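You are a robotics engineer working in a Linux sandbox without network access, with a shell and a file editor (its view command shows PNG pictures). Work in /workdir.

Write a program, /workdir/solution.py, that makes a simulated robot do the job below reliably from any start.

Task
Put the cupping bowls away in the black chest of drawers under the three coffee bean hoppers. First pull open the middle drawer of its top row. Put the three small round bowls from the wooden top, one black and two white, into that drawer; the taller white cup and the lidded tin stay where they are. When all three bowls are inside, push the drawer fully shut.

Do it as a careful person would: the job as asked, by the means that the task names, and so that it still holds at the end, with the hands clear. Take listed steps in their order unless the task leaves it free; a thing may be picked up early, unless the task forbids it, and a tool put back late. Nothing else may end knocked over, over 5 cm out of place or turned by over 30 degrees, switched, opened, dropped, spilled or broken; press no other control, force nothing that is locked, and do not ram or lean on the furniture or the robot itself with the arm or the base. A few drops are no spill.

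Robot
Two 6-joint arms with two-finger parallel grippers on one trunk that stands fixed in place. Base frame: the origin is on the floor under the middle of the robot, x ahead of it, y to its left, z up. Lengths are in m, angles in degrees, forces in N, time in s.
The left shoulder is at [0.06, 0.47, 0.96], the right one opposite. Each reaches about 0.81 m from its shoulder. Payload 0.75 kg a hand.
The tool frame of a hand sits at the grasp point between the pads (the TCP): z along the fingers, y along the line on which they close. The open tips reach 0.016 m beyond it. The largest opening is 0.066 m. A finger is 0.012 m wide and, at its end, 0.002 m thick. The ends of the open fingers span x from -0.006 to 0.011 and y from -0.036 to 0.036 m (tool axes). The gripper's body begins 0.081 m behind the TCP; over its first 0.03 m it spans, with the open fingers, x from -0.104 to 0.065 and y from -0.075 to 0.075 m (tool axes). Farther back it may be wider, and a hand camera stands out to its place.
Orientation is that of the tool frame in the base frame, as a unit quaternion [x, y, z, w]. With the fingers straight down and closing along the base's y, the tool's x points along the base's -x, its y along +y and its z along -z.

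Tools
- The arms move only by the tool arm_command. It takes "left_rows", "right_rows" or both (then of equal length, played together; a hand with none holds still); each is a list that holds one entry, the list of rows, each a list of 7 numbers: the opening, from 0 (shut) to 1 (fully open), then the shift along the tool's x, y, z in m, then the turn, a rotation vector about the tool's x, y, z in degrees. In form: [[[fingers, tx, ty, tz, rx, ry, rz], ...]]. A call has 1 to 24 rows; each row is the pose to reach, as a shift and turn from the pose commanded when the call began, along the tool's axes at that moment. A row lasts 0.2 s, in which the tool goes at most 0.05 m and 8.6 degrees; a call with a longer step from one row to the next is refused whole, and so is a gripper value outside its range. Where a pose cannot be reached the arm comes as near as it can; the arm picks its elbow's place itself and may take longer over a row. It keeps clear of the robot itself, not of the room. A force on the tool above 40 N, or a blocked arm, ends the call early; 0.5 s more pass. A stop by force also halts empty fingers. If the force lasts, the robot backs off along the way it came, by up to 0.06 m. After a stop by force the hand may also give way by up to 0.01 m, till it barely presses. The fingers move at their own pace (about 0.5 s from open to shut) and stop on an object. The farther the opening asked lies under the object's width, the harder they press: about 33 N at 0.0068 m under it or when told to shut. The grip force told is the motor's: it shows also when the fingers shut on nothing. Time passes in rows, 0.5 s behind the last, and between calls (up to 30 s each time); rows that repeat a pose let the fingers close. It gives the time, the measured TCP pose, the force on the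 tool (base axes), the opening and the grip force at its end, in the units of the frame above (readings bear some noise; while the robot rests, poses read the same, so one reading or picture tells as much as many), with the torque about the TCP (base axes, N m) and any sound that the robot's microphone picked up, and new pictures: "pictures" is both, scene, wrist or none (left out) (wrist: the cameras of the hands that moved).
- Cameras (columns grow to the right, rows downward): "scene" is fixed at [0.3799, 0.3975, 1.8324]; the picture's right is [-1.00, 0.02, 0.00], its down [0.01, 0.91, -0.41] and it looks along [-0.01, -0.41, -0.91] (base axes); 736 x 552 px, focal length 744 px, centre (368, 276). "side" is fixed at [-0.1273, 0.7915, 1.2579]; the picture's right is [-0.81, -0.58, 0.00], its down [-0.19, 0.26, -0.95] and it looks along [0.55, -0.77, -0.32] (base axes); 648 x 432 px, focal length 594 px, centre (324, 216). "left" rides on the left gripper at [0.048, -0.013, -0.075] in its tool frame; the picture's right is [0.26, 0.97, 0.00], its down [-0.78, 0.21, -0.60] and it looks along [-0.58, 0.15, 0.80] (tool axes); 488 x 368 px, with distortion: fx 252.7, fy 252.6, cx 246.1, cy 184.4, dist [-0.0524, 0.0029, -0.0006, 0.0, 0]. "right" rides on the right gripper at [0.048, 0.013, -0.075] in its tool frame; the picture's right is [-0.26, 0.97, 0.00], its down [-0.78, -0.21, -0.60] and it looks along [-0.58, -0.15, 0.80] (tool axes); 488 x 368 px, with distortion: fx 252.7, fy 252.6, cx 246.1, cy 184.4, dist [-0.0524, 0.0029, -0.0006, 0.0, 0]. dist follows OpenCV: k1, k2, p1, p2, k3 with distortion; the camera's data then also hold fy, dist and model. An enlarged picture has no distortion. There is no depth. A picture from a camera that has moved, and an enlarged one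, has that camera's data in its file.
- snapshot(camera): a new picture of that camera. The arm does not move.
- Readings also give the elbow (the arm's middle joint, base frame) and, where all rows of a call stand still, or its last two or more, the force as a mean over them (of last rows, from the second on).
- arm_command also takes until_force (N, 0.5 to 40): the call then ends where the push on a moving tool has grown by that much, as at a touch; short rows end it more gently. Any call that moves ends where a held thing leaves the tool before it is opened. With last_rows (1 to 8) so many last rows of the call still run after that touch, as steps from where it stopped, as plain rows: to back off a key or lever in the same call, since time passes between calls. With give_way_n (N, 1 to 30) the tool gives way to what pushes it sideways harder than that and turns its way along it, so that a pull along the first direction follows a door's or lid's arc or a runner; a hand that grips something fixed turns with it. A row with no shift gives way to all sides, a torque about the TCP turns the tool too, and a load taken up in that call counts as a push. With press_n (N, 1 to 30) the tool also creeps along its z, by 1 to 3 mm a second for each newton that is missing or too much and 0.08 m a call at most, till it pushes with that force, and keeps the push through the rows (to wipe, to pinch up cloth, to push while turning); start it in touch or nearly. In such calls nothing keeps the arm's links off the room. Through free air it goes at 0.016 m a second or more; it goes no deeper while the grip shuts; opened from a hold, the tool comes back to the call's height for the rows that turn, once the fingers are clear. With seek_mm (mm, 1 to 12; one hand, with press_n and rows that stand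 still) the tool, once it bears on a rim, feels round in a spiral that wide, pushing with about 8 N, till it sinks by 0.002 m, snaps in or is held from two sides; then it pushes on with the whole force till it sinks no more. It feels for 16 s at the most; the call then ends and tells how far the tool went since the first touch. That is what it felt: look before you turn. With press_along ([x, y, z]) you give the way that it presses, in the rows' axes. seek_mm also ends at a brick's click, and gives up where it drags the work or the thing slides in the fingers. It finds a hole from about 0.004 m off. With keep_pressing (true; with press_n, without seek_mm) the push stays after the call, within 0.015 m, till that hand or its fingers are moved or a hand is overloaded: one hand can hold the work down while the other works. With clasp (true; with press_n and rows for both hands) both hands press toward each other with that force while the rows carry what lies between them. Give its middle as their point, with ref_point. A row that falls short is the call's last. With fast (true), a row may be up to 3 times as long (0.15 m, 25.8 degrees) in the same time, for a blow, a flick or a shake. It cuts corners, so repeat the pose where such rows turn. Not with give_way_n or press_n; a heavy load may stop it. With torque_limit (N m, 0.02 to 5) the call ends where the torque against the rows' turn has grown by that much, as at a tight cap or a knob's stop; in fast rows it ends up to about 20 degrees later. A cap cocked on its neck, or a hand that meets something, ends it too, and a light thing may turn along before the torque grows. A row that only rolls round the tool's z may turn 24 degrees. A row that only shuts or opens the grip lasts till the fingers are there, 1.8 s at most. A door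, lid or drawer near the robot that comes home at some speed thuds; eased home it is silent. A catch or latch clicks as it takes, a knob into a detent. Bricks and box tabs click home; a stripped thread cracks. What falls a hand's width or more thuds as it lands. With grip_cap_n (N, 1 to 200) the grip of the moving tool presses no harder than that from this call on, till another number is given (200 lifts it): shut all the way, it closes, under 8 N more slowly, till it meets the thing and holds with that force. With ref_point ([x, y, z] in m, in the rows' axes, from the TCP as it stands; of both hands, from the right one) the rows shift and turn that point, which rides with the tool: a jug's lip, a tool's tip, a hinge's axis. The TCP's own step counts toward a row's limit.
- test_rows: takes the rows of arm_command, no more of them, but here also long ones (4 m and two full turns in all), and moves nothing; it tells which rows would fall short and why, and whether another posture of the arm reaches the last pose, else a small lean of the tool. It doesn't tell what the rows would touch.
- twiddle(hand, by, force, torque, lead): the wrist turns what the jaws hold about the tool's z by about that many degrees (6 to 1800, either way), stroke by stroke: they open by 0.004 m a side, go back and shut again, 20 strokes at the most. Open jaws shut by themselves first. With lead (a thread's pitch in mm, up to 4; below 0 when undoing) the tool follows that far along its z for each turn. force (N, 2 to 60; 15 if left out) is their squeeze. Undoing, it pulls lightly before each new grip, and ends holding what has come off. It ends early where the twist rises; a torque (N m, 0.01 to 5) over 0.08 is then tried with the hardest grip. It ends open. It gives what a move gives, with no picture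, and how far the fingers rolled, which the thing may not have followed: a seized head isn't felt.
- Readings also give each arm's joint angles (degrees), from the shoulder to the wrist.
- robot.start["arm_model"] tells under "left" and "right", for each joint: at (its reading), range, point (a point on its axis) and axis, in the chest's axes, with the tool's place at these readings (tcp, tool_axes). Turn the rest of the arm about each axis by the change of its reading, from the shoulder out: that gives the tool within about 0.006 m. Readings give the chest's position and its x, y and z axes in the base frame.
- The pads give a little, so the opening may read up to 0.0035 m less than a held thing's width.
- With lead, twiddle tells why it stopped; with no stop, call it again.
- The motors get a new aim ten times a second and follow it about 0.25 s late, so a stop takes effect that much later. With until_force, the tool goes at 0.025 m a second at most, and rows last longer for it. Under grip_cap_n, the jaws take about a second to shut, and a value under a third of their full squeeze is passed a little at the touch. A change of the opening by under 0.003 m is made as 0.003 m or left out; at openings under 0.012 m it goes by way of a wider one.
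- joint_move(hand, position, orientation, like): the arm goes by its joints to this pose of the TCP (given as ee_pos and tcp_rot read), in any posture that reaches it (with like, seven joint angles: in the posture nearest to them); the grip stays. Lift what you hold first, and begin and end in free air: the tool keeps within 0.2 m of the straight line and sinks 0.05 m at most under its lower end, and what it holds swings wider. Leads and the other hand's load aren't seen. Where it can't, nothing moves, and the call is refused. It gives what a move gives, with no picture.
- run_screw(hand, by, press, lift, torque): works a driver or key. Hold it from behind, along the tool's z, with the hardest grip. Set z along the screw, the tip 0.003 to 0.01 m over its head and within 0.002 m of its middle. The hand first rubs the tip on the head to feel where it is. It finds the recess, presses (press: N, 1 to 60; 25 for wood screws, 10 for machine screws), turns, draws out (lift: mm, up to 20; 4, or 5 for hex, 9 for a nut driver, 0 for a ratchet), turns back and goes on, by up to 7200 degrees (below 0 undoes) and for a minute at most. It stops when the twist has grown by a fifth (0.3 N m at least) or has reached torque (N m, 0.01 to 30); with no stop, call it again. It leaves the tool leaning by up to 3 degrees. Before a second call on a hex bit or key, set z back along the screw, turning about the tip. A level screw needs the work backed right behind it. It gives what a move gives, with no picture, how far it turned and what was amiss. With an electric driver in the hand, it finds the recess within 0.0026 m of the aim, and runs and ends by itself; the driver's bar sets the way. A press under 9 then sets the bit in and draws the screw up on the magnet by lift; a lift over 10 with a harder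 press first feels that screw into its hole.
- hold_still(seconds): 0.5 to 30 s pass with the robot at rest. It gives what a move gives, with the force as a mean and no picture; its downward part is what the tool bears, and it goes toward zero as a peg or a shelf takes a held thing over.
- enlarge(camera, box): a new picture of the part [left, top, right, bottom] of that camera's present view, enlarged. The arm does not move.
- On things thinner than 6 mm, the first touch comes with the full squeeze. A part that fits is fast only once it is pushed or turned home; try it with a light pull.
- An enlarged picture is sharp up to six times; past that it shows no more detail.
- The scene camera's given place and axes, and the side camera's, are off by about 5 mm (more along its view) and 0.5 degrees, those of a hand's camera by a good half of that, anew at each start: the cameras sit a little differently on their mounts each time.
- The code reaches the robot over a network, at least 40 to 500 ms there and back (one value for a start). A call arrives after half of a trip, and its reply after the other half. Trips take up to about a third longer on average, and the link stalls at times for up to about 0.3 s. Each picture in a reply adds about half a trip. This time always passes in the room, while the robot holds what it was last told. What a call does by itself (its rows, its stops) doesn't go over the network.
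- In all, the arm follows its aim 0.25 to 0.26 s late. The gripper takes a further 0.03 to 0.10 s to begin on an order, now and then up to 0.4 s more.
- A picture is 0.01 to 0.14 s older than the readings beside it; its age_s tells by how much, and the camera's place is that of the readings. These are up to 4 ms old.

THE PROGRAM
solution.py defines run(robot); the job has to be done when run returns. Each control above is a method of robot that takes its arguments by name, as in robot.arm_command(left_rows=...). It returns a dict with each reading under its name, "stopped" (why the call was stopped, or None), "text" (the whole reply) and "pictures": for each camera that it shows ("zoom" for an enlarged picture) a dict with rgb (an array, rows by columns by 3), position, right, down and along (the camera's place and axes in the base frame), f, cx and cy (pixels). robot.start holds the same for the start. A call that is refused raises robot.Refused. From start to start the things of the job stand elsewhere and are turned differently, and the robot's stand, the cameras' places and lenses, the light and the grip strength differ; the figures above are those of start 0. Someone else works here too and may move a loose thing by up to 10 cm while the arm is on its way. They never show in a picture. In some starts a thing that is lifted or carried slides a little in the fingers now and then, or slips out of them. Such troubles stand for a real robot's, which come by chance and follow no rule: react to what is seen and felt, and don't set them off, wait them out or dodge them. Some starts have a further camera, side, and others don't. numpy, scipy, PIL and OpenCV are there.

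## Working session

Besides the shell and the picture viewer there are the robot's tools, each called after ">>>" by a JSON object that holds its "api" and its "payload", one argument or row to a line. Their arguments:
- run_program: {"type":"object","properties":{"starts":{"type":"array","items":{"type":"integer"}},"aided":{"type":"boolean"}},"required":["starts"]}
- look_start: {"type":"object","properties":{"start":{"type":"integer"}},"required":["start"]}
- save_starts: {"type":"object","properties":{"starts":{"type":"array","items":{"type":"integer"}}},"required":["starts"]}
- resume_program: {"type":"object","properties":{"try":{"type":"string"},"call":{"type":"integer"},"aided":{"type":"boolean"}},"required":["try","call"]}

Start 0 reads:
t: 0.0
left_ee_pos: [0.3019, 0.1863, 1.112]
left_tcp_rot: [0.001, 1.0, 0.004, -0.003]
left_force: [0.2, 0.4, -0.4]
left_ft_torque: [0.0, 0.01, 0.0]
left_width: 0.066
left_grasp_force: 0.1
left_joint angles: [49.6, 4.0, 0.0, 75.1, 0.0, 101.5, 49.4]
left_elbow: [0.1122, 0.409, 1.2552]
right_ee_pos: [0.2863, -0.0474, 1.1107]
right_tcp_rot: [0.0, 1.0, -0.006, -0.004]
right_force: [1.1, 0.7, 1.3]
right_ft_torque: [-0.02, 0.03, -0.04]
right_width: 0.066
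right_grasp_force: 0.0
right_joint angles: [61.8, 32.5, 0.0, 31.9, 0.1, 116.4, 61.8]
right_elbow: [0.16, -0.2839, 1.181]
chest position: [0.0, 0.0, 0.96]
chest axes: [[1.0, 0.0, 0.0], [0.0, 1.0, 0.0], [0.0, 0.0, 1.0]]
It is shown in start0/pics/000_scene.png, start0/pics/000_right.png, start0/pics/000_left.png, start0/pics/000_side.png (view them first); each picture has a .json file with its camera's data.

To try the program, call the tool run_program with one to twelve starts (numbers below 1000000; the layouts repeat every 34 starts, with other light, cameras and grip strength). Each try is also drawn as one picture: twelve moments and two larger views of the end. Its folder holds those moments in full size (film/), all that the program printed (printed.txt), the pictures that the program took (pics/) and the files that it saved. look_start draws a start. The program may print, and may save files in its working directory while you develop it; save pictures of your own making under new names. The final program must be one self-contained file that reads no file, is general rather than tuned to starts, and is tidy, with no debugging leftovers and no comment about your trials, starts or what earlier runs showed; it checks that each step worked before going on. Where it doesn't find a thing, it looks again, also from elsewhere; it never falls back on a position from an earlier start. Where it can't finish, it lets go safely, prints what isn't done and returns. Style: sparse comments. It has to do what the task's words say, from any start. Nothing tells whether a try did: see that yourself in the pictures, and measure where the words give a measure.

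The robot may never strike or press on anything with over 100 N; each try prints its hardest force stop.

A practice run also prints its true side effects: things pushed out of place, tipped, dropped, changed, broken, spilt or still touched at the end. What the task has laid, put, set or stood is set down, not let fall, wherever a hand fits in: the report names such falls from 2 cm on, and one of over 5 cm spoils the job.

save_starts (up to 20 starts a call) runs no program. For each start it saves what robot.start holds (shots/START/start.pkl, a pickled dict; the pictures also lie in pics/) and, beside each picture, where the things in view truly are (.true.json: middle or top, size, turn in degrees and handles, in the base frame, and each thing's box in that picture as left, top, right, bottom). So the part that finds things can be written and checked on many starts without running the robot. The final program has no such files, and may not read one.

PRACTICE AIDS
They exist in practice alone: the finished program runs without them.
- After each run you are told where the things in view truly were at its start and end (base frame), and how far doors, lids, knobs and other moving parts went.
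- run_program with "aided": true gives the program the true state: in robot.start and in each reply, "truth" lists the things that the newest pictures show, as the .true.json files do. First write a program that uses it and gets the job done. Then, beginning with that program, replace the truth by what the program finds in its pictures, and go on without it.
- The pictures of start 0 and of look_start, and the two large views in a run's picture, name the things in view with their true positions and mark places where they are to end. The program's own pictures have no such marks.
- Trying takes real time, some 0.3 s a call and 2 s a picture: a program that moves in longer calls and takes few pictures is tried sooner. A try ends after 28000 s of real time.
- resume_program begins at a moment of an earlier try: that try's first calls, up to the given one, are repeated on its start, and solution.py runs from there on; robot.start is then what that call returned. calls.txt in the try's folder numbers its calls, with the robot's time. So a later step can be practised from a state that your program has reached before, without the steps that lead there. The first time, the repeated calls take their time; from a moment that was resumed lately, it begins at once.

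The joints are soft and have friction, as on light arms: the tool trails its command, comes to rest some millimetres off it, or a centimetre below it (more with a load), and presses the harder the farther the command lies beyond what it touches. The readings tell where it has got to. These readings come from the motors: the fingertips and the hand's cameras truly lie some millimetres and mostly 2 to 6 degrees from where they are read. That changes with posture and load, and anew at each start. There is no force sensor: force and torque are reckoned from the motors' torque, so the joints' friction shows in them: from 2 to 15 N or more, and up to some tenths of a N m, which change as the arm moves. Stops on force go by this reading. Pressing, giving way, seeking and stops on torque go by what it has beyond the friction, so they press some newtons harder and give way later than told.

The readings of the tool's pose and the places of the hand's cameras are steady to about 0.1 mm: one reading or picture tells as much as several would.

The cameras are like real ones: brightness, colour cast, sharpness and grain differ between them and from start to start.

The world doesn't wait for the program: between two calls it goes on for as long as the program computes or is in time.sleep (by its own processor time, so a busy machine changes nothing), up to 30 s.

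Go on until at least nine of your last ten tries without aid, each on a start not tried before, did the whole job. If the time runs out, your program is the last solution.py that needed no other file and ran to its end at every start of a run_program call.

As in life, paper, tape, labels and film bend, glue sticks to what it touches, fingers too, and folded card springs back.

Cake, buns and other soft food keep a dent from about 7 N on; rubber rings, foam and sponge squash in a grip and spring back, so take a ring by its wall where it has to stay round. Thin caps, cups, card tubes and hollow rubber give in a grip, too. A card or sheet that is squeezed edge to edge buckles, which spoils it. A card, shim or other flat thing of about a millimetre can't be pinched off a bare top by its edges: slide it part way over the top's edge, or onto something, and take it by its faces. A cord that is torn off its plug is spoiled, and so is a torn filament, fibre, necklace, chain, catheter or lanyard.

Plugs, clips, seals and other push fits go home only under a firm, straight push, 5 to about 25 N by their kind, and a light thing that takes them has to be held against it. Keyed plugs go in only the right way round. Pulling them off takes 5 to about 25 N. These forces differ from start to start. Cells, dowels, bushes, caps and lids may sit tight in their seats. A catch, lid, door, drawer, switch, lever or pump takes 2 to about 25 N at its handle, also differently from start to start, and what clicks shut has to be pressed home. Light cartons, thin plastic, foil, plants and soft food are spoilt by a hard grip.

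```bash
cd /workdir; ls -laR . | head -50; cat start0/pics/*.json; nproc; free -g; python3 -c "import cv2, scipy, numpy; print(cv2.__version__, scipy.__version__, numpy.__version__)"; pip list 2>/dev/null
```

```text
.:
total 16
drwxr-xr-x  4 agent agent 4096 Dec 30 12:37 .
drwxr-xr-x 22 root  root  4096 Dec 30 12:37 ..
drwxr-xr-x  2 agent agent 4096 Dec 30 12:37 pics
drwxr-xr-x  3 agent agent 4096 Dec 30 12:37 start0

./pics:
total 8
drwxr-xr-x 2 agent agent 4096 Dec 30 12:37 .
drwxr-xr-x 4 agent agent 4096 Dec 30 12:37 ..

./start0:
total 12
drwxr-xr-x 3 agent agent 4096 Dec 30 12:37 .
drwxr-xr-x 4 agent agent 4096 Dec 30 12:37 ..
drwxr-xr-x 2 agent agent 4096 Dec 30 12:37 pics

./start0/pics:
total 1532
drwxr-xr-x 2 agent agent   4096 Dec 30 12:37 .
drwxr-xr-x 3 agent agent   4096 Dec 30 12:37 ..
-rw-r--r-- 1 agent agent    274 Jan  1  1970 000_left.json
-rw-r--r-- 1 agent agent 276751 Jan  1  1970 000_left.png
-rw-r--r-- 1 agent agent    275 Jan  1  1970 000_right.json
-rw-r--r-- 1 agent agent 258334 Jan  1  1970 000_right.png
-rw-r--r-- 1 agent agent    198 Jan  1  1970 000_scene.json
-rw-r--r-- 1 agent agent 613669 Jan  1  1970 000_scene.png
-rw-r--r-- 1 agent agent    200 Jan  1  1970 000_side.json
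-rw-r--r-- 1 agent agent 385359 Jan  1  1970 000_side.png
{"position": [0.2538, 0.1729, 1.1864], "right": [-0.2556, 0.9667, 0.0105], "down": [0.7792, 0.1995, 0.5943], "along": [0.5724, 0.1602, -0.8042], "f": 252.7, "cx": 246.1, "cy": 184.4, "fy": 252.6, "dist": [-0.0524, 0.0029, -0.0006, 0.0, 0], "model": "radial", "age_s": 0.032}{"position": [0.2384, -0.0342, 1.186], "right": [0.254, 0.9671, -0.0123], "down": [0.7804, -0.1974, 0.5934], "along": [0.5714, -0.1603, -0.8048], "f": 252.7, "cx": 246.1, "cy": 184.4, "fy": 252.6, "dist": [-0.0524, 0.0029, -0.0006, 0.0, 0], "model": "radial", "age_s": 0.039}{"position": [0.3799, 0.3975, 1.8324], "right": [-0.9999, 0.0162, 0.0], "down": [0.0148, 0.9135, -0.4066], "along": [-0.0066, -0.4065, -0.9136], "f": 744.1, "cx": 368.0, "cy": 276.0, "age_s": 0.042}{"position": [-0.1273, 0.7915, 1.2579], "right": [-0.8136, -0.5815, 0.0], "down": [-0.1853, 0.2592, -0.9479], "along": [0.5512, -0.7712, -0.3186], "f": 593.5, "cx": 324.0, "cy": 216.0, "age_s": 0.054}2
               total        used        free      shared  buff/cache   available
Mem:               3           0           3           0           0           3
Swap:              0           0           0
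4.12.0 1.16.1 2.3.5
```

View /workdir/start0/pics/000_scene.png

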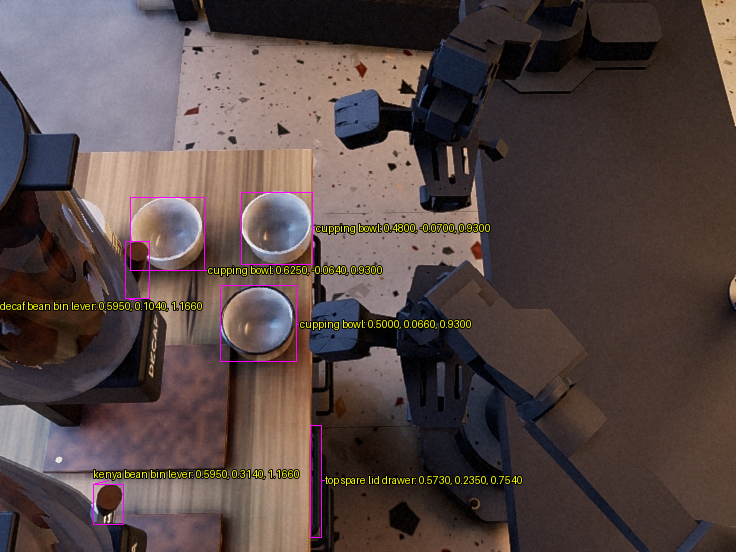

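View /workdir/start0/pics/000_side.png

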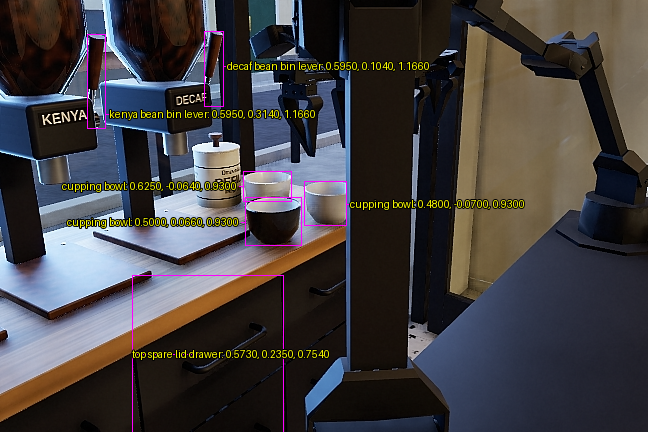

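View /workdir/start0/pics/000_left.png

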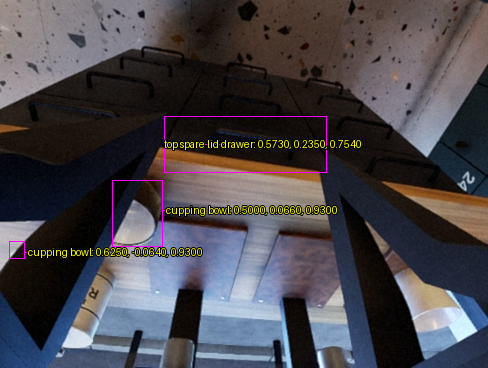

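View /workdir/start0/pics/000_right.png

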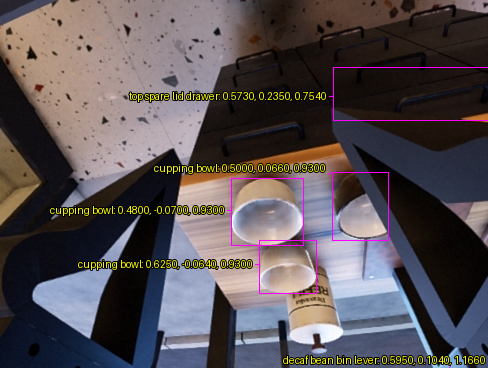

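>>> {"api": "save_starts", "payload": {
  "starts": [0,1,2,3,4,5,6,7,8,9,10,11,12,13,14,15,16,17,18,19]
}}

```text
shots/0: start.pkl, pics/000_scene.true.json, pics/000_right.true.json, pics/000_left.true.json, pics/000_side.true.json
shots/1: start.pkl, pics/000_scene.true.json, pics/000_right.true.json, pics/000_left.true.json, pics/000_side.true.json
shots/2: start.pkl, pics/000_scene.true.json, pics/000_right.true.json, pics/000_left.true.json, pics/000_side.true.json
shots/3: start.pkl, pics/000_scene.true.json, pics/000_right.true.json, pics/000_left.true.json, pics/000_side.true.json
shots/4: start.pkl, pics/000_scene.true.json, pics/000_right.true.json, pics/000_left.true.json, pics/000_side.true.json
shots/5: start.pkl, pics/000_scene.true.json, pics/000_right.true.json, pics/000_left.true.json, pics/000_side.true.json
shots/6: start.pkl, pics/000_scene.true.json, pics/000_right.true.json, pics/000_left.true.json, pics/000_side.true.json
shots/7: start.pkl, pics/000_scene.true.json, pics/000_right.true.json, pics/000_left.true.json, pics/000_side.true.json
shots/8: start.pkl, pics/000_scene.true.json, pics/000_right.true.json, pics/000_left.true.json, pics/000_side.true.json
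shots/9: start.pkl, pics/000_scene.true.json, pics/000_right.true.json, pics/000_left.true.json, pics/000_side.true.json
shots/10: start.pkl, pics/000_scene.true.json, pics/000_right.true.json, pics/000_left.true.json, pics/000_side.true.json
shots/11: start.pkl, pics/000_scene.true.json, pics/000_right.true.json, pics/000_left.true.json, pics/000_side.true.json
shots/12: start.pkl, pics/000_scene.true.json, pics/000_right.true.json, pics/000_left.true.json, pics/000_side.true.json
shots/13: start.pkl, pics/000_scene.true.json, pics/000_right.true.json, pics/000_left.true.json, pics/000_side.true.json
shots/14: start.pkl, pics/000_scene.true.json, pics/000_right.true.json, pics/000_left.true.json, pics/000_side.true.json
shots/15: start.pkl, pics/000_scene.true.json, pics/000_right.true.json, pics/000_left.true.json, pics/000_side.true.json
shots/16: start.pkl, pics/000_scene.true.json, pics/000_right.true.json, pics/000_left.true.json, pics/000_side.true.json
shots/17: start.pkl, pics/000_scene.true.json, pics/000_right.true.json, pics/000_left.true.json, pics/000_side.true.json
shots/18: start.pkl, pics/000_scene.true.json, pics/000_right.true.json, pics/000_left.true.json, pics/000_side.true.json
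shots/19: start.pkl, pics/000_scene.true.json, pics/000_right.true.json, pics/000_left.true.json, pics/000_side.true.json
```

```bash
cd /workdir; ls -R shots/0; cat shots/0/pics/*.true.json; python3 -c "
import pickle
s=pickle.load(open('shots/0/start.pkl','rb'))
for k,v in s.items():
    if k=='pictures':
        for c,p in v.items(): print(c,{a:(b if a!='rgb' else b.shape) for a,b in p.items()})
    else: print(k,repr(v))
"
```

```text
shots/0:
pics
start.pkl

shots/0/pics:
000_left.json
000_left.png
000_left.true.json
000_right.json
000_right.png
000_right.true.json
000_scene.json
000_scene.png
000_scene.true.json
000_side.json
000_side.png
000_side.true.json
{"time_s": 0.0, "things": [{"name": "top spare lid drawer", "centre": [0.573, 0.235, 0.754], "handles": [[0.435, 0.235, 0.789]], "moves": "slides", "axis": [-1.0, 0.0, 0.0], "now": 0.0, "shut_open": [0.0, 0.218], "box": [164, 116, 326, 172]}, {"name": "cupping bowl", "centre": [0.48, -0.07, 0.93], "size": [0.094, 0.089, 0.06], "yaw": 162.0, "tilt": 0, "foot_top_z": [0.9, 0.96]}, {"name": "cupping bowl", "centre": [0.5, 0.066, 0.93], "size": [0.094, 0.089, 0.06], "yaw": 90.0, "tilt": 0, "foot_top_z": [0.9, 0.96], "box": [112, 180, 162, 246]}, {"name": "cupping bowl", "centre": [0.625, -0.064, 0.93], "size": [0.094, 0.089, 0.06], "yaw": 90.0, "tilt": 0, "foot_top_z": [0.9, 0.96], "box": [9, 241, 24, 258]}, {"name": "decaf bean bin lever", "centre": [0.595, 0.104, 1.166], "handles": [[0.58, 0.104, 1.208]], "moves": "turns", "axis": [0.0, -1.0, 0.0], "pivot": [0.61, 0.104, 1.125], "now": -0.0, "shut_open": [0.0, 50.0]}, {"name": "kenya bean bin lever", "centre": [0.595, 0.314, 1.166], "handles": [[0.58, 0.314, 1.208]], "moves": "turns", "axis": [0.0, -1.0, 0.0], "pivot": [0.61, 0.314, 1.125], "now": -0.0, "shut_open":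 [0.0, 50.0]}]}{"time_s": 0.0, "things": [{"name": "top spare lid drawer", "centre": [0.573, 0.235, 0.754], "handles": [[0.435, 0.235, 0.789]], "moves": "slides", "axis": [-1.0, 0.0, 0.0], "now": 0.0, "shut_open": [0.0, 0.218], "box": [333, 67, 500, 120]}, {"name": "cupping bowl", "centre": [0.48, -0.07, 0.93], "size": [0.094, 0.089, 0.06], "yaw": 162.0, "tilt": 0, "foot_top_z": [0.9, 0.96], "box": [231, 178, 303, 245]}, {"name": "cupping bowl", "centre": [0.5, 0.066, 0.93], "size": [0.094, 0.089, 0.06], "yaw": 90.0, "tilt": 0, "foot_top_z": [0.9, 0.96], "box": [332, 172, 388, 240]}, {"name": "cupping bowl", "centre": [0.625, -0.064, 0.93], "size": [0.094, 0.089, 0.06], "yaw": 90.0, "tilt": 0, "foot_top_z": [0.9, 0.96], "box": [259, 240, 316, 293]}, {"name": "decaf bean bin lever", "centre": [0.595, 0.104, 1.166], "handles": [[0.58, 0.104, 1.208]], "moves": "turns", "axis": [0.0, -1.0, 0.0], "pivot": [0.61, 0.104, 1.125], "now": -0.0, "shut_open": [0.0, 50.0], "box": [441, 374, 459, 376]}, {"name": "kenya bean bin lever", "centre": [0.595, 0.314, 1.166], "handles": [[0.58, 0.314, 1.208]], "moves": "turns", "axis": [0.0, -1.0, 0.0], "pivot": [0.61, 0.314, 1.125], "now": -0.0, "shut_open": [0.0, 50.0]}]}{"time_s": 0.0, "things": [{"name": "top spare lid drawer", "centre": [0.573, 0.235, 0.754], "handles": [[0.435, 0.235, 0.789]], "moves": "slides", "axis": [-1.0, 0.0, 0.0], "now": 0.0, "shut_open": [0.0, 0.218], "box": [310, 425, 321, 537]}, {"name": "cupping bowl", "centre": [0.48, -0.07, 0.93], "size": [0.094, 0.089, 0.06], "yaw": 162.0, "tilt": 0, "foot_top_z": [0.9, 0.96], "box": [241, 192, 312, 264]}, {"name": "cupping bowl", "centre": [0.5, 0.066, 0.93], "size": [0.094, 0.089, 0.06], "yaw": 90.0, "tilt": 0, "foot_top_z": [0.9, 0.96], "box": [220, 285, 296, 361]}, {"name":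 "cupping bowl", "centre": [0.625, -0.064, 0.93], "size": [0.094, 0.089, 0.06], "yaw": 90.0, "tilt": 0, "foot_top_z": [0.9, 0.96], "box": [130, 197, 204, 270]}, {"name": "decaf bean bin lever", "centre": [0.595, 0.104, 1.166], "handles": [[0.58, 0.104, 1.208]], "moves": "turns", "axis": [0.0, -1.0, 0.0], "pivot": [0.61, 0.104, 1.125], "now": -0.0, "shut_open": [0.0, 50.0], "box": [125, 241, 149, 298]}, {"name": "kenya bean bin lever", "centre": [0.595, 0.314, 1.166], "handles": [[0.58, 0.314, 1.208]], "moves": "turns", "axis": [0.0, -1.0, 0.0], "pivot": [0.61, 0.314, 1.125], "now": -0.0, "shut_open": [0.0, 50.0], "box": [93, 484, 123, 524]}]}{"time_s": 0.0, "things": [{"name": "top spare lid drawer", "centre": [0.573, 0.235, 0.754], "handles": [[0.435, 0.235, 0.789]], "moves": "slides", "axis": [-1.0, 0.0, 0.0], "now": 0.0, "shut_open": [0.0, 0.218], "box": [132, 275, 283, 432]}, {"name": "cupping bowl", "centre": [0.48, -0.07, 0.93], "size": [0.094, 0.089, 0.06], "yaw": 162.0, "tilt": 0, "foot_top_z": [0.9, 0.96], "box": [304, 181, 346, 225]}, {"name": "cupping bowl", "centre": [0.5, 0.066, 0.93], "size": [0.094, 0.089, 0.06], "yaw": 90.0, "tilt": 0, "foot_top_z": [0.9, 0.96], "box": [245, 197, 301, 245]}, {"name": "cupping bowl", "centre": [0.625, -0.064, 0.93], "size": [0.094, 0.089, 0.06], "yaw": 90.0, "tilt": 0, "foot_top_z": [0.9, 0.96], "box": [243, 171, 291, 201]}, {"name": "decaf bean bin lever", "centre": [0.595, 0.104, 1.166], "handles": [[0.58, 0.104, 1.208]], "moves": "turns", "axis": [0.0, -1.0, 0.0], "pivot": [0.61, 0.104, 1.125], "now": -0.0, "shut_open": [0.0, 50.0], "box": [204, 31, 223, 106]}, {"name": "kenya bean bin lever", "centre": [0.595, 0.314, 1.166], "handles": [[0.58, 0.314, 1.208]], "moves": "turns", "axis": [0.0, -1.0, 0.0], "pivot": [0.61,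 0.314, 1.125], "now": -0.0, "shut_open": [0.0, 50.0], "box": [87, 34, 105, 128]}]}stopped None
text 't: 0.0\nleft_ee_pos: [0.3019, 0.1863, 1.112]\nleft_tcp_rot: [0.001, 1.0, 0.004, -0.003]\nleft_force: [0.2, 0.4, -0.4]\nleft_ft_torque: [0.0, 0.01, 0.0]\nleft_width: 0.066\nleft_grasp_force: 0.1\nleft_joint angles: [49.6, 4.0, 0.0, 75.1, 0.0, 101.5, 49.4]\nleft_elbow: [0.1122, 0.409, 1.2552]\nright_ee_pos: [0.2863, -0.0474, 1.1107]\nright_tcp_rot: [0.0, 1.0, -0.006, -0.004]\nright_force: [1.1, 0.7, 1.3]\nright_ft_torque: [-0.02, 0.03, -0.04]\nright_width: 0.066\nright_grasp_force: 0.0\nright_joint angles: [61.8, 32.5, 0.0, 31.9, 0.1, 116.4, 61.8]\nright_elbow: [0.16, -0.2839, 1.181]\nchest position: [0.0, 0.0, 0.96]\nchest axes: [[1.0, 0.0, 0.0], [0.0, 1.0, 0.0], [0.0, 0.0, 1.0]]'
t 0.0
left_ee_pos [0.3019, 0.1863, 1.112]
left_tcp_rot [0.001, 1.0, 0.004, -0.003]
left_force [0.2, 0.4, -0.4]
left_ft_torque [0.0, 0.01, 0.0]
left_width 0.066
left_grasp_force 0.1
left_joint angles [49.6, 4.0, 0.0, 75.1, 0.0, 101.5, 49.4]
left_elbow [0.1122, 0.409, 1.2552]
right_ee_pos [0.2863, -0.0474, 1.1107]
right_tcp_rot [0.0, 1.0, -0.006, -0.004]
right_force [1.1, 0.7, 1.3]
right_ft_torque [-0.02, 0.03, -0.04]
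right_width 0.066
right_grasp_force 0.0
right_joint angles [61.8, 32.5, 0.0, 31.9, 0.1, 116.4, 61.8]
right_elbow [0.16, -0.2839, 1.181]
chest position [0.0, 0.0, 0.96]
chest axes [[1.0, 0.0, 0.0], [0.0, 1.0, 0.0], [0.0, 0.0, 1.0]]
scene {'position': array([0.3799, 0.3975, 1.8324]), 'right': array([-0.9999,  0.0162,  0.    ]), 'down': array([ 0.0148,  0.9135, -0.4066]), 'along': array([-0.0066, -0.4065, -0.9136]), 'f': 744.1, 'cx': 368.0, 'cy': 276.0, 'age_s': 0.042, 'rgb': (552, 736, 3)}
right {'position': array([ 0.2384, -0.0342,  1.186 ]), 'right': array([ 0.254 ,  0.9671, -0.0123]), 'down': array([ 0.7804, -0.1974,  0.5934]), 'along': array([ 0.5714, -0.1603, -0.8048]), 'f': 252.7, 'cx': 246.1, 'cy': 184.4, 'fy': 252.6, 'dist': array([-0.0524,  0.0029, -0.0006,  0.    ,  0.    ]), 'model': 'radial', 'age_s': 0.039, 'rgb': (368, 488, 3)}
left {'position': array([0.2538, 0.1729, 1.1864]), 'right': array([-0.2556,  0.9667,  0.0105]), 'down': array([0.7792, 0.1995, 0.5943]), 'along': array([ 0.5724,  0.1602, -0.8042]), 'f': 252.7, 'cx': 246.1, 'cy': 184.4, 'fy': 252.6, 'dist': array([-0.0524,  0.0029, -0.0006,  0.    ,  0.    ]), 'model': 'radial', 'age_s': 0.032, 'rgb': (368, 488, 3)}
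side {'position': array([-0.1273,  0.7915,  1.2579]), 'right': array([-0.8136, -0.5815,  0.    ]), 'down': array([-0.1853,  0.2592, -0.9479]), 'along': array([ 0.5512, -0.7712, -0.3186]), 'f': 593.5, 'cx': 324.0, 'cy': 216.0, 'age_s': 0.054, 'rgb': (432, 648, 3)}
arm_model {'left': {'at': [49.57, 4.03, 0.0, 75.08, -0.02, 101.49, 49.43], 'range': [[-175.0, 175.0], [-104.0, 70.0], [0.0, 0.0], [2.0, 178.0], [-175.0, 175.0], [-105.0, 126.0], [-175.0, 175.0]], 'point': [[0.06, 0.47, -0.048], [0.06, 0.47, 0.0], [0.06, 0.47, 0.0], [0.1122, 0.4087, 0.2951], [0.2396, 0.2592, 0.3328], [0.3033, 0.1845, 0.3517], [0.3026, 0.1854, 0.247]], 'axis': [[0.0, 0.0, -1.0], [0.7612, 0.6485, 0.0], [0.0, 0.0, 0.0], [0.7612, 0.6485, 0.0], [-0.6369, 0.7475, -0.1888], [0.7611, 0.6486, 0.0004], [0.0066, -0.0083, 0.9999]], 'slides': [False, False, False, False, False, False, False], 'tcp': [0.302, 0.1862, 0.152], 'tool_axes': [[-1.0, 0.0015, 0.0058], [0.0015, 1.0, 0.0083], [-0.0058, 0.0083, -0.9999]]}, 'right': {'at': [61.8, 32.54, 0.0, 31.89, 0.09, 116.38, 61.76], 'range': [[-175.0, 175.0], [-104.0, 70.0], [0.0, 0.0], [2.0, 178.0], [-175.0, 175.0], [-105.0, 126.0], [-175.0, 175.0]], 'point': [[0.06, -0.47, -0.0481], [0.06, -0.47, 0.0], [0.06, -0.47, 0.0], [0.16, -0.2835, 0.2209], [0.2452, -0.1245, 0.3072], [0.2878, -0.045, 0.3503], [0.287, -0.0463, 0.2456]], 'axis': [[0.0, 0.0, 1.0], [-0.8813, 0.4725, 0.0], [0.0, 0.0, 0.0], [-0.8813, 0.4725, 0.0], [0.4262, 0.795, 0.4315], [-0.8817, 0.4719, 0.0015], [-0.008, -0.0118, -0.9999]], 'slides': [False, False, False, False, False, False, False], 'tcp': [0.2863, -0.0474, 0.1506], 'tool_axes': [[-1.0, -0.0007, 0.0072], [-0.0008, 0.9999, -0.0118], [-0.0072, -0.0118, -0.9999]]}}
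```

>>> {"api": "save_starts", "payload": {
  "starts": [20,21,22,23,24,25,26,27,28,29,30,31,32,33]
}}

```text
shots/20: start.pkl, pics/000_scene.true.json, pics/000_right.true.json, pics/000_left.true.json, pics/000_side.true.json
shots/21: start.pkl, pics/000_scene.true.json, pics/000_right.true.json, pics/000_left.true.json, pics/000_side.true.json
shots/22: start.pkl, pics/000_scene.true.json, pics/000_right.true.json, pics/000_left.true.json, pics/000_side.true.json
shots/23: start.pkl, pics/000_scene.true.json, pics/000_right.true.json, pics/000_left.true.json, pics/000_side.true.json
shots/24: start.pkl, pics/000_scene.true.json, pics/000_right.true.json, pics/000_left.true.json, pics/000_side.true.json
shots/25: start.pkl, pics/000_scene.true.json, pics/000_right.true.json, pics/000_left.true.json, pics/000_side.true.json
shots/26: start.pkl, pics/000_scene.true.json, pics/000_right.true.json, pics/000_left.true.json, pics/000_side.true.json
shots/27: start.pkl, pics/000_scene.true.json, pics/000_right.true.json, pics/000_left.true.json, pics/000_side.true.json
shots/28: start.pkl, pics/000_scene.true.json, pics/000_right.true.json, pics/000_left.true.json, pics/000_side.true.json
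shots/29: start.pkl, pics/000_scene.true.json, pics/000_right.true.json, pics/000_left.true.json, pics/000_side.true.json
shots/30: start.pkl, pics/000_scene.true.json, pics/000_right.true.json, pics/000_left.true.json, pics/000_side.true.json
shots/31: start.pkl, pics/000_scene.true.json, pics/000_right.true.json, pics/000_left.true.json, pics/000_side.true.json
shots/32: start.pkl, pics/000_scene.true.json, pics/000_right.true.json, pics/000_left.true.json, pics/000_side.true.json
shots/33: start.pkl, pics/000_scene.true.json, pics/000_right.true.json, pics/000_left.true.json, pics/000_side.true.json
```

```bash
cd /workdir; cat > summ.py <<'E'
import pickle,json,glob,os,numpy as np
for i in range(200):
    if not os.path.exists(f'shots/{i}/start.pkl'): continue
    s=pickle.load(open(f'shots/{i}/start.pkl','rb'))
    th={}
    for f in glob.glob(f'shots/{i}/pics/*.true.json'):
        for t in json.load(open(f))['things']:
            th[(t['name'],tuple(t['centre']))]=t
    d=[t for t in th.values() if 'drawer' in t['name']]
    b=[t for t in th.values() if 'bowl' in t['name']]
    o=[t['name'] for t in th.values() if 'bowl' not in t['name'] and 'drawer' not in t['name']]
    print(i,list(s['pictures']),[(x['name'],x['handles'],x['axis'],x['shut_open']) for x in d])
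    print('    ',[(x['centre'],x['size']) for x in b])
    print('    ',s['left_ee_pos'],s['right_ee_pos'],s['pictures']['scene']['position'],s['pictures']['scene']['along'],s['pictures']['scene']['f'],s['arm_model']['left']['point'][1],s['chest position'])
E
python3 summ.py
```

```text
0 ['scene', 'right', 'left', 'side'] [('top spare lid drawer', [[0.435, 0.235, 0.789]], [-1.0, 0.0, 0.0], [0.0, 0.218])]
     [([0.48, -0.07, 0.93], [0.094, 0.089, 0.06]), ([0.5, 0.066, 0.93], [0.094, 0.089, 0.06]), ([0.625, -0.064, 0.93], [0.094, 0.089, 0.06])]
     [0.3019, 0.1863, 1.112] [0.2863, -0.0474, 1.1107] [0.3799 0.3975 1.8324] [-0.0066 -0.4065 -0.9136] 744.1 [0.06, 0.47, 0.0] [0.0, 0.0, 0.96]
1 ['scene', 'right', 'left', 'side'] [('top spare lid drawer', [[0.424, 0.403, 0.789]], [-0.71, -0.71, 0.0], [0.0, 0.218])]
     [([0.687, 0.241, 0.93], [0.094, 0.089, 0.06]), ([0.545, 0.374, 0.93], [0.094, 0.089, 0.06]), ([0.725, 0.371, 0.93], [0.094, 0.089, 0.06])]
     [0.276, 0.368, 1.1135] [0.3007, -0.4696, 1.1579] [0.2793 0.1229 2.0443] [ 0.1756  0.1434 -0.974 ] 629.1 [0.06, 0.47, 0.0] [-0.0002, -0.0001, 0.9599]
2 ['scene', 'right', 'left', 'side'] [('top spare lid drawer', [[0.544, -0.354, 0.789]], [-0.71, 0.71, 0.0], [0.0, 0.218])]
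     [([0.344, -0.633, 0.93], [0.094, 0.089, 0.06]), ([0.479, -0.511, 0.93], [0.094, 0.089, 0.06]), ([0.397, -0.786, 0.93], [0.094, 0.089, 0.06])]
     [0.3001, 0.4705, 1.1584] [0.2873, -0.3045, 1.1855] [0.6209 0.045  2.0818] [-0.2973 -0.1785 -0.9379] 489.8 [0.06, 0.47, 0.0] [0.0001, 0.0, 0.96]
3 ['scene', 'right', 'left', 'side'] [('top spare lid drawer', [[0.485, 0.185, 0.789]], [-1.0, 0.0, 0.0], [0.0, 0.218])]
     [([0.542, -0.131, 0.93], [0.094, 0.089, 0.06]), ([0.55, 0.035, 0.93], [0.094, 0.089, 0.06]), ([0.675, -0.095, 0.93], [0.094, 0.089, 0.06])]
     [0.2933, 0.1993, 1.1122] [0.2768, -0.0864, 1.1111] [0.3534 0.0643 2.2269] [ 0.0499 -0.0431 -0.9978] 758.3 [0.06, 0.47, 0.0] [-0.0001, -0.0001, 0.96]
4 ['scene', 'right', 'left', 'side'] [('top spare lid drawer', [[0.435, 0.135, 0.789]], [-1.0, 0.0, 0.0], [0.0, 0.218])]
     [([0.52, -0.093, 0.93], [0.094, 0.089, 0.06]), ([0.5, 0.027, 0.93], [0.094, 0.089, 0.06]), ([0.6, -0.219, 0.93], [0.094, 0.089, 0.06])]
     [0.26, 0.1297, 1.1121] [0.2737, -0.0969, 1.1328] [0.0181 0.2158 2.1522] [ 0.3102 -0.1715 -0.9351] 677.0 [0.06, 0.47, 0.0] [-0.0, -0.0, 0.9601]
5 ['scene', 'right', 'left', 'side'] [('top spare lid drawer', [[0.544, -0.071, 0.789]], [-0.71, 0.71, 0.0], [0.0, 0.218]), ('top sachet drawer', [[0.332, -0.283, 0.789]], [-0.71, 0.71, 0.0], [0.0, 0.218])]
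     [([0.347, -0.452, 0.93], [0.094, 0.089, 0.06]), ([0.501, -0.369, 0.93], [0.094, 0.089, 0.06]), ([0.439, -0.527, 0.93], [0.094, 0.089, 0.06])]
     [0.3966, 0.4704, 1.1095] [0.3061, -0.466, 1.1135] [0.3246 0.1299 1.9627] [ 0.0623 -0.3335 -0.9407] 509.5 [0.06, 0.47, 0.0] [0.0, -0.0, 0.96]
6 ['scene', 'right', 'left', 'side'] [('top spare lid drawer', [[0.435, 0.235, 0.789]], [-1.0, 0.0, 0.0], [0.0, 0.218])]
     [([0.498, -0.165, 0.93], [0.094, 0.089, 0.06]), ([0.496, 0.014, 0.93], [0.094, 0.089, 0.06]), ([0.624, -0.131, 0.93], [0.094, 0.089, 0.06])]
     [0.2856, 0.21, 1.1127] [0.2713, -0.1015, 1.112] [0.1319 0.0949 1.844 ] [ 0.2861 -0.0565 -0.9565] 477.7 [0.06, 0.47, 0.0] [-0.0, 0.0001, 0.96]
7 ['scene', 'right', 'left', 'side'] [('top spare lid drawer', [[0.435, 0.135, 0.789]], [-1.0, 0.0, 0.0], [0.0, 0.218])]
     [([0.486, -0.132, 0.93], [0.094, 0.089, 0.06]), ([0.5, 0.014, 0.93], [0.094, 0.089, 0.06]), ([0.732, -0.202, 0.93], [0.094, 0.089, 0.06])]
     [0.2746, 0.0946, 1.1113] [0.2689, -0.109, 1.1115] [0.32   0.2787 2.2069] [ 0.0701 -0.2848 -0.956 ] 758.3 [0.06, 0.47, 0.0] [-0.0, -0.0001, 0.9599]
8 ['scene', 'right', 'left', 'side'] [('top spare lid drawer', [[0.435, 0.235, 0.789]], [-1.0, 0.0, 0.0], [0.0, 0.218])]
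     [([0.527, -0.111, 0.93], [0.094, 0.089, 0.06]), ([0.5, 0.044, 0.93], [0.094, 0.089, 0.06]), ([0.689, -0.181, 0.93], [0.094, 0.089, 0.06])]
     [0.3369, 0.2489, 1.1126] [0.2835, -0.0617, 1.1111] [0.0783 0.1562 1.834 ] [ 0.3713 -0.1203 -0.9207] 437.2 [0.06, 0.47, 0.0] [-0.0002, 0.0002, 0.9599]
9 ['scene', 'right', 'left', 'side'] [('top spare lid drawer', [[0.544, -0.141, 0.789]], [-0.71, 0.71, 0.0], [0.0, 0.218]), ('top sachet drawer', [[0.332, -0.354, 0.789]], [-0.71, 0.71, 0.0], [0.0, 0.218])]
     [([0.392, -0.51, 0.93], [0.094, 0.089, 0.06]), ([0.465, -0.313, 0.93], [0.094, 0.089, 0.06]), ([0.466, -0.637, 0.93], [0.094, 0.089, 0.06])]
     [0.3964, 0.4696, 1.1085] [0.3298, -0.5012, 1.1135] [0.2055 0.1689 1.9707] [ 0.1806 -0.4116 -0.8933] 521.7 [0.06, 0.47, 0.0] [-0.0001, 0.0002, 0.9601]
10 ['scene', 'right', 'left', 'side'] [('top spare lid drawer', [[0.544, -0.142, 0.789]], [-0.71, 0.71, 0.0], [0.0, 0.218]), ('top sachet drawer', [[0.332, -0.354, 0.789]], [-0.71, 0.71, 0.0], [0.0, 0.218])]
     [([0.424, -0.382, 0.93], [0.094, 0.089, 0.06]), ([0.495, -0.283, 0.93], [0.094, 0.089, 0.06]), ([0.491, -0.463, 0.93], [0.094, 0.089, 0.06])]
     [0.3967, 0.4703, 1.1095] [0.2903, -0.3668, 1.1134] [0.3904 0.0754 1.9689] [ 0.035  -0.2963 -0.9545] 604.1 [0.06, 0.47, 0.0] [0.0001, -0.0, 0.9598]
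11 ['scene', 'right', 'left', 'side'] [('top spare lid drawer', [[0.474, -0.283, 0.789]], [-0.71, 0.71, 0.0], [0.0, 0.218])]
     [([0.303, -0.541, 0.93], [0.094, 0.089, 0.06]), ([0.427, -0.421, 0.93], [0.094, 0.089, 0.06]), ([0.358, -0.703, 0.93], [0.094, 0.089, 0.06])]
     [0.3006, 0.4703, 1.1581] [0.2578, -0.3625, 1.165] [ 0.5511 -0.0104  2.062 ] [-0.2701 -0.1134 -0.9561] 472.4 [0.06, 0.47, 0.0] [0.0001, -0.0002, 0.96]
12 ['scene', 'right', 'left', 'side'] [('top spare lid drawer', [[0.403, -0.424, 0.789]], [-0.71, 0.71, 0.0], [0.0, 0.218])]
     [([0.158, -0.75, 0.93], [0.094, 0.089, 0.06]), ([0.258, -0.674, 0.93], [0.094, 0.089, 0.06]), ([0.24, -0.856, 0.93], [0.094, 0.089, 0.06])]
     [0.3969, 0.4699, 1.1097] [0.2802, -0.3527, 1.1138] [ 0.3703 -0.0717  2.1483] [-0.0234 -0.3691 -0.9291] 608.5 [0.06, 0.47, 0.0] [-0.0, -0.0001, 0.96]
13 ['scene', 'right', 'left', 'side'] [('top spare lid drawer', [[0.615, -0.283, 0.789]], [-0.71, 0.71, 0.0], [0.0, 0.218])]
     [([0.382, -0.62, 0.93], [0.094, 0.089, 0.06]), ([0.528, -0.6, 0.93], [0.094, 0.089, 0.06]), ([0.459, -0.707, 0.93], [0.094, 0.089, 0.06])]
     [0.3966, 0.4695, 1.1093] [0.3172, -0.3788, 1.1132] [ 0.0704 -0.2809  2.0182] [ 0.3472 -0.107  -0.9317] 758.3 [0.06, 0.47, 0.0] [0.0001, -0.0, 0.96]
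14 ['scene', 'right', 'left', 'side'] [('top spare lid drawer', [[0.544, -0.071, 0.789]], [-0.71, 0.71, 0.0], [0.0, 0.218]), ('top sachet drawer', [[0.332, -0.283, 0.789]], [-0.71, 0.71, 0.0], [0.0, 0.218])]
     [([0.316, -0.428, 0.93], [0.094, 0.089, 0.06]), ([0.459, -0.337, 0.93], [0.094, 0.089, 0.06]), ([0.433, -0.504, 0.93], [0.094, 0.089, 0.06])]
     [0.3971, 0.4702, 1.1345] [0.3353, -0.3582, 1.1381] [0.2787 0.013  1.984 ] [ 0.0758 -0.2216 -0.9722] 523.2 [0.06, 0.47, 0.0] [-0.0002, 0.0, 0.9601]
15 ['scene', 'right', 'left', 'side'] [('top spare lid drawer', [[0.544, -0.212, 0.789]], [-0.71, 0.71, 0.0], [0.0, 0.218])]
     [([0.286, -0.537, 0.93], [0.094, 0.089, 0.06]), ([0.472, -0.505, 0.93], [0.094, 0.089, 0.06]), ([0.399, -0.607, 0.93], [0.094, 0.089, 0.06])]
     [0.3003, 0.4701, 1.1582] [0.3189, -0.4639, 1.1913] [0.5933 0.0739 2.0257] [-0.3277 -0.1648 -0.9303] 506.0 [0.06, 0.47, 0.0] [0.0001, -0.0001, 0.96]
16 ['scene', 'right', 'left', 'side'] [('top spare lid drawer', [[0.544, -0.283, 0.789]], [-0.71, 0.71, 0.0], [0.0, 0.218]), ('top sachet drawer', [[0.332, -0.495, 0.789]], [-0.71, 0.71, 0.0], [0.0, 0.218])]
     [([0.308, -0.59, 0.93], [0.094, 0.089, 0.06]), ([0.455, -0.559, 0.93], [0.094, 0.089, 0.06]), ([0.434, -0.717, 0.93], [0.094, 0.089, 0.06])]
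     [0.3969, 0.4699, 1.1375] [0.3457, -0.4706, 1.1433] [ 0.3753 -0.3206  2.0781] [-0.0016 -0.0803 -0.9968] 575.1 [0.06, 0.47, 0.0] [-0.0001, -0.0001, 0.9598]
17 ['scene', 'right', 'left', 'side'] [('top spare lid drawer', [[0.544, -0.212, 0.789]], [-0.71, 0.71, 0.0], [0.0, 0.218]), ('top sachet drawer', [[0.332, -0.424, 0.789]], [-0.71, 0.71, 0.0], [0.0, 0.218])]
     [([0.435, -0.422, 0.93], [0.094, 0.089, 0.06]), ([0.52, -0.328, 0.93], [0.094, 0.089, 0.06]), ([0.465, -0.595, 0.93], [0.094, 0.089, 0.06])]
     [0.3969, 0.4703, 1.1071] [0.2889, -0.428, 1.1137] [0.2998 0.141  1.9874] [ 0.12   -0.4046 -0.9066] 580.5 [0.06, 0.47, 0.0] [-0.0, 0.0001, 0.96]
18 ['scene', 'right', 'left', 'side'] [('top spare lid drawer', [[0.474, -0.354, 0.789]], [-0.71, 0.71, 0.0], [0.0, 0.218])]
     [([0.283, -0.655, 0.93], [0.094, 0.089, 0.06]), ([0.384, -0.535, 0.93], [0.094, 0.089, 0.06]), ([0.38, -0.716, 0.93], [0.094, 0.089, 0.06])]
     [0.3965, 0.4696, 1.1099] [0.2859, -0.3892, 1.114] [ 0.5499 -0.2018  2.0949] [-0.2395 -0.2198 -0.9457] 758.3 [0.06, 0.47, 0.0] [-0.0001, -0.0, 0.96]
19 ['scene', 'right', 'left', 'side'] [('top spare lid drawer', [[0.544, -0.071, 0.789]], [-0.71, 0.71, 0.0], [0.0, 0.218]), ('top sachet drawer', [[0.332, -0.283, 0.789]], [-0.71, 0.71, 0.0], [0.0, 0.218])]
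     [([0.472, -0.363, 0.93], [0.094, 0.089, 0.06]), ([0.492, -0.215, 0.93], [0.094, 0.089, 0.06]), ([0.361, -0.42, 0.93], [0.094, 0.089, 0.06])]
     [0.3969, 0.4705, 1.1094] [0.3634, -0.3516, 1.113] [-0.0032  0.2021  2.2373] [ 0.3613 -0.1807 -0.9148] 758.3 [0.06, 0.47, 0.0] [0.0002, 0.0002, 0.9601]
20 ['scene', 'right', 'left', 'side'] [('top spare lid drawer', [[0.544, -0.283, 0.789]], [-0.71, 0.71, 0.0], [0.0, 0.218])]
     [([0.403, -0.504, 0.93], [0.094, 0.089, 0.06]), ([0.518, -0.401, 0.93], [0.094, 0.089, 0.06]), ([0.515, -0.581, 0.93], [0.094, 0.089, 0.06])]
     [0.3, 0.4703, 1.1581] [0.2719, -0.3181, 1.1932] [ 0.4785 -0.2055  2.0605] [-0.0344 -0.1508 -0.988 ] 758.3 [0.06, 0.47, 0.0] [-0.0, 0.0002, 0.9602]
21 ['scene', 'right', 'left', 'side'] [('top spare lid drawer', [[0.544, -0.212, 0.789]], [-0.71, 0.71, 0.0], [0.0, 0.218]), ('top sachet drawer', [[0.332, -0.424, 0.789]], [-0.71, 0.71, 0.0], [0.0, 0.218])]
     [([0.339, -0.516, 0.93], [0.094, 0.089, 0.06]), ([0.501, -0.347, 0.93], [0.094, 0.089, 0.06]), ([0.498, -0.528, 0.93], [0.094, 0.089, 0.06])]
     [0.3967, 0.4705, 1.1084] [0.378, -0.3919, 1.1129] [0.3449 0.1312 2.0021] [ 0.0426 -0.3891 -0.9202] 644.8 [0.06, 0.47, 0.0] [0.0001, -0.0001, 0.96]
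22 ['scene', 'right', 'left', 'side'] [('top spare lid drawer', [[0.403, -0.424, 0.789]], [-0.71, 0.71, 0.0], [0.0, 0.218])]
     [([0.209, -0.788, 0.93], [0.094, 0.089, 0.06]), ([0.258, -0.657, 0.93], [0.094, 0.089, 0.06]), ([0.299, -0.878, 0.93], [0.094, 0.089, 0.06])]
     [0.3972, 0.4704, 1.1302] [0.3238, -0.3392, 1.1364] [ 0.2858 -0.3151  2.1597] [ 0.0103 -0.1715 -0.9851] 548.1 [0.06, 0.47, 0.0] [-0.0001, -0.0002, 0.9601]
23 ['scene', 'right', 'left', 'side'] [('top spare lid drawer', [[0.544, -0.283, 0.789]], [-0.71, 0.71, 0.0], [0.0, 0.218])]
     [([0.409, -0.508, 0.93], [0.094, 0.089, 0.06]), ([0.501, -0.419, 0.93], [0.094, 0.089, 0.06]), ([0.445, -0.639, 0.93], [0.094, 0.089, 0.06])]
     [0.3007, 0.4702, 1.1578] [0.268, -0.3215, 1.1996] [0.588  0.1962 2.0039] [-0.2215 -0.2842 -0.9328] 501.2 [0.06, 0.47, 0.0] [-0.0001, 0.0, 0.96]
24 ['scene', 'right', 'left', 'side'] [('top spare lid drawer', [[0.435, 0.135, 0.789]], [-1.0, 0.0, 0.0], [0.0, 0.218]), ('top sachet drawer', [[0.435, -0.165, 0.789]], [-1.0, 0.0, 0.0], [0.0, 0.218])]
     [([0.506, -0.226, 0.93], [0.094, 0.089, 0.06]), ([0.5, 0.015, 0.93], [0.094, 0.089, 0.06]), ([0.703, -0.223, 0.93], [0.094, 0.089, 0.06])]
     [0.2738, 0.0948, 1.1112] [0.3147, -0.1629, 1.1119] [0.3026 0.3314 1.8139] [ 0.1238 -0.4581 -0.8802] 588.6 [0.06, 0.47, 0.0] [0.0, -0.0001, 0.9601]
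25 ['scene', 'right', 'left', 'side'] [('top spare lid drawer', [[0.544, -0.212, 0.789]], [-0.71, 0.71, 0.0], [0.0, 0.218])]
     [([0.382, -0.528, 0.93], [0.094, 0.089, 0.06]), ([0.456, -0.393, 0.93], [0.094, 0.089, 0.06]), ([0.441, -0.679, 0.93], [0.094, 0.089, 0.06])]
     [0.3004, 0.4696, 1.1579] [0.282, -0.3094, 1.1768] [6.6390e-01 2.0000e-04 2.0203e+00] [-0.3242 -0.1181 -0.9386] 454.4 [0.06, 0.47, 0.0] [0.0001, 0.0, 0.9599]
26 ['scene', 'right', 'left', 'side'] [('top spare lid drawer', [[0.474, -0.495, 0.789]], [-0.71, 0.71, 0.0], [0.0, 0.218])]
     [([0.247, -0.817, 0.93], [0.094, 0.089, 0.06]), ([0.386, -0.741, 0.93], [0.094, 0.089, 0.06]), ([0.31, -0.928, 0.93], [0.094, 0.089, 0.06])]
     [0.3007, 0.4703, 1.158] [0.2562, -0.3314, 1.1808] [ 0.1818 -0.2973  2.1968] [ 0.1239 -0.221  -0.9674] 659.7 [0.06, 0.47, 0.0] [0.0002, 0.0001, 0.9601]
27 ['scene', 'right', 'left', 'side'] [('top spare lid drawer', [[0.485, 0.285, 0.789]], [-1.0, 0.0, 0.0], [0.0, 0.218])]
     [([0.57, 0.06, 0.93], [0.094, 0.089, 0.06]), ([0.55, 0.18, 0.93], [0.094, 0.089, 0.06]), ([0.653, -0.066, 0.93], [0.094, 0.089, 0.06])]
     [0.3318, 0.2553, 1.1119] [0.2866, -0.0439, 1.11] [ 0.0633 -0.0511  2.1529] [ 0.3025  0.1021 -0.9477] 758.3 [0.06, 0.47, 0.0] [0.0001, 0.0, 0.9601]
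28 ['scene', 'right', 'left', 'side'] [('top spare lid drawer', [[0.544, -0.212, 0.789]], [-0.71, 0.71, 0.0], [0.0, 0.218])]
     [([0.323, -0.574, 0.93], [0.094, 0.089, 0.06]), ([0.415, -0.465, 0.93], [0.094, 0.089, 0.06]), ([0.438, -0.651, 0.93], [0.094, 0.089, 0.06])]
     [0.3971, 0.4701, 1.1324] [0.2877, -0.3042, 1.137] [0.5586 0.274  2.3385] [-0.0937 -0.4291 -0.8984] 758.3 [0.06, 0.47, 0.0] [0.0, -0.0001, 0.96]
29 ['scene', 'right', 'left', 'side'] [('top spare lid drawer', [[0.535, 0.335, 0.789]], [-1.0, 0.0, 0.0], [0.0, 0.218])]
     [([0.62, 0.042, 0.93], [0.094, 0.089, 0.06]), ([0.6, 0.162, 0.93], [0.094, 0.089, 0.06]), ([0.66, -0.074, 0.93], [0.094, 0.089, 0.06])]
     [0.2361, 0.7838, 1.1089] [0.286, -0.048, 1.1107] [0.3098 0.267  1.9549] [ 0.1675 -0.1368 -0.9763] 538.4 [0.06, 0.47, 0.0] [0.0001, 0.0001, 0.96]
30 ['scene', 'right', 'left', 'side'] [('top spare lid drawer', [[0.544, -0.071, 0.789]], [-0.71, 0.71, 0.0], [0.0, 0.218])]
     [([0.357, -0.352, 0.93], [0.094, 0.089, 0.06]), ([0.462, -0.245, 0.93], [0.094, 0.089, 0.06]), ([0.458, -0.426, 0.93], [0.094, 0.089, 0.06])]
     [0.3004, 0.4705, 1.1577] [0.2853, -0.3063, 1.1742] [0.2698 0.177  1.9538] [ 0.1073 -0.3483 -0.9312] 583.9 [0.06, 0.47, 0.0] [0.0001, -0.0001, 0.9601]
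31 ['scene', 'right', 'left', 'side'] [('top spare lid drawer', [[0.544, -0.212, 0.789]], [-0.71, 0.71, 0.0], [0.0, 0.218])]
     [([0.395, -0.459, 0.93], [0.094, 0.089, 0.06]), ([0.493, -0.356, 0.93], [0.094, 0.089, 0.06]), ([0.489, -0.536, 0.93], [0.094, 0.089, 0.06])]
     [0.3002, 0.4696, 1.1577] [0.2848, -0.3065, 1.1848] [0.3638 0.2641 1.9697] [ 0.0561 -0.5016 -0.8633] 669.9 [0.06, 0.47, 0.0] [0.0001, -0.0, 0.9599]
32 ['scene', 'right', 'left', 'side'] [('top spare lid drawer', [[0.544, -0.283, 0.789]], [-0.71, 0.71, 0.0], [0.0, 0.218])]
     [([0.311, -0.617, 0.93], [0.094, 0.089, 0.06]), ([0.438, -0.481, 0.93], [0.094, 0.089, 0.06]), ([0.435, -0.661, 0.93], [0.094, 0.089, 0.06])]
     [0.3003, 0.4697, 1.1582] [0.2569, -0.3298, 1.197] [ 0.6961 -0.0404  2.0464] [-0.3223 -0.0699 -0.9441] 468.1 [0.06, 0.47, 0.0] [0.0, 0.0001, 0.9601]
33 ['scene', 'right', 'left', 'side'] [('top spare lid drawer', [[0.485, 0.285, 0.789]], [-1.0, 0.0, 0.0], [0.0, 0.218])]
     [([0.546, -0.1, 0.93], [0.094, 0.089, 0.06]), ([0.55, 0.143, 0.93], [0.094, 0.089, 0.06]), ([0.589, 0.027, 0.93], [0.094, 0.089, 0.06])]
     [0.2762, 0.2221, 1.1582] [0.3006, -0.4695, 1.1585] [0.5024 0.2496 1.9068] [ 0.0036 -0.2381 -0.9712] 750.8 [0.06, 0.47, 0.0] [0.0001, 0.0, 0.9599]
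```

```bash
cd /workdir; mkdir -p view; cat > mont.py <<'E'
import pickle,sys,numpy as np,cv2
def mont(ims,cols,w,h):
    out=[]
    for lab,im in ims:
        im=cv2.resize(np.ascontiguousarray(im),(w,h),interpolation=cv2.INTER_AREA).copy()
        cv2.putText(im,str(lab),(5,20),0,0.7,(255,255,0),2)
        out.append(im)
    while len(out)%cols: out.append(np.zeros((h,w,3),np.uint8))
    return np.vstack([np.hstack(out[i:i+cols]) for i in range(0,len(out),cols)])
if __name__=='__main__':
    cam=sys.argv[1]; ids=[int(a) for a in sys.argv[3:]]
    ims=[(i,pickle.load(open(f'shots/{i}/start.pkl','rb'))['pictures'][cam]['rgb']) for i in ids]
    cv2.imwrite(sys.argv[2],mont(ims,3,600,450)[:,:,::-1])
E
python3 mont.py scene view/m1.png 1 2 3 4 5 6 7 8 9; python3 mont.py side view/m2.png 1 2 3 4 5 6 7 8 9
```

```text
(no output)
```

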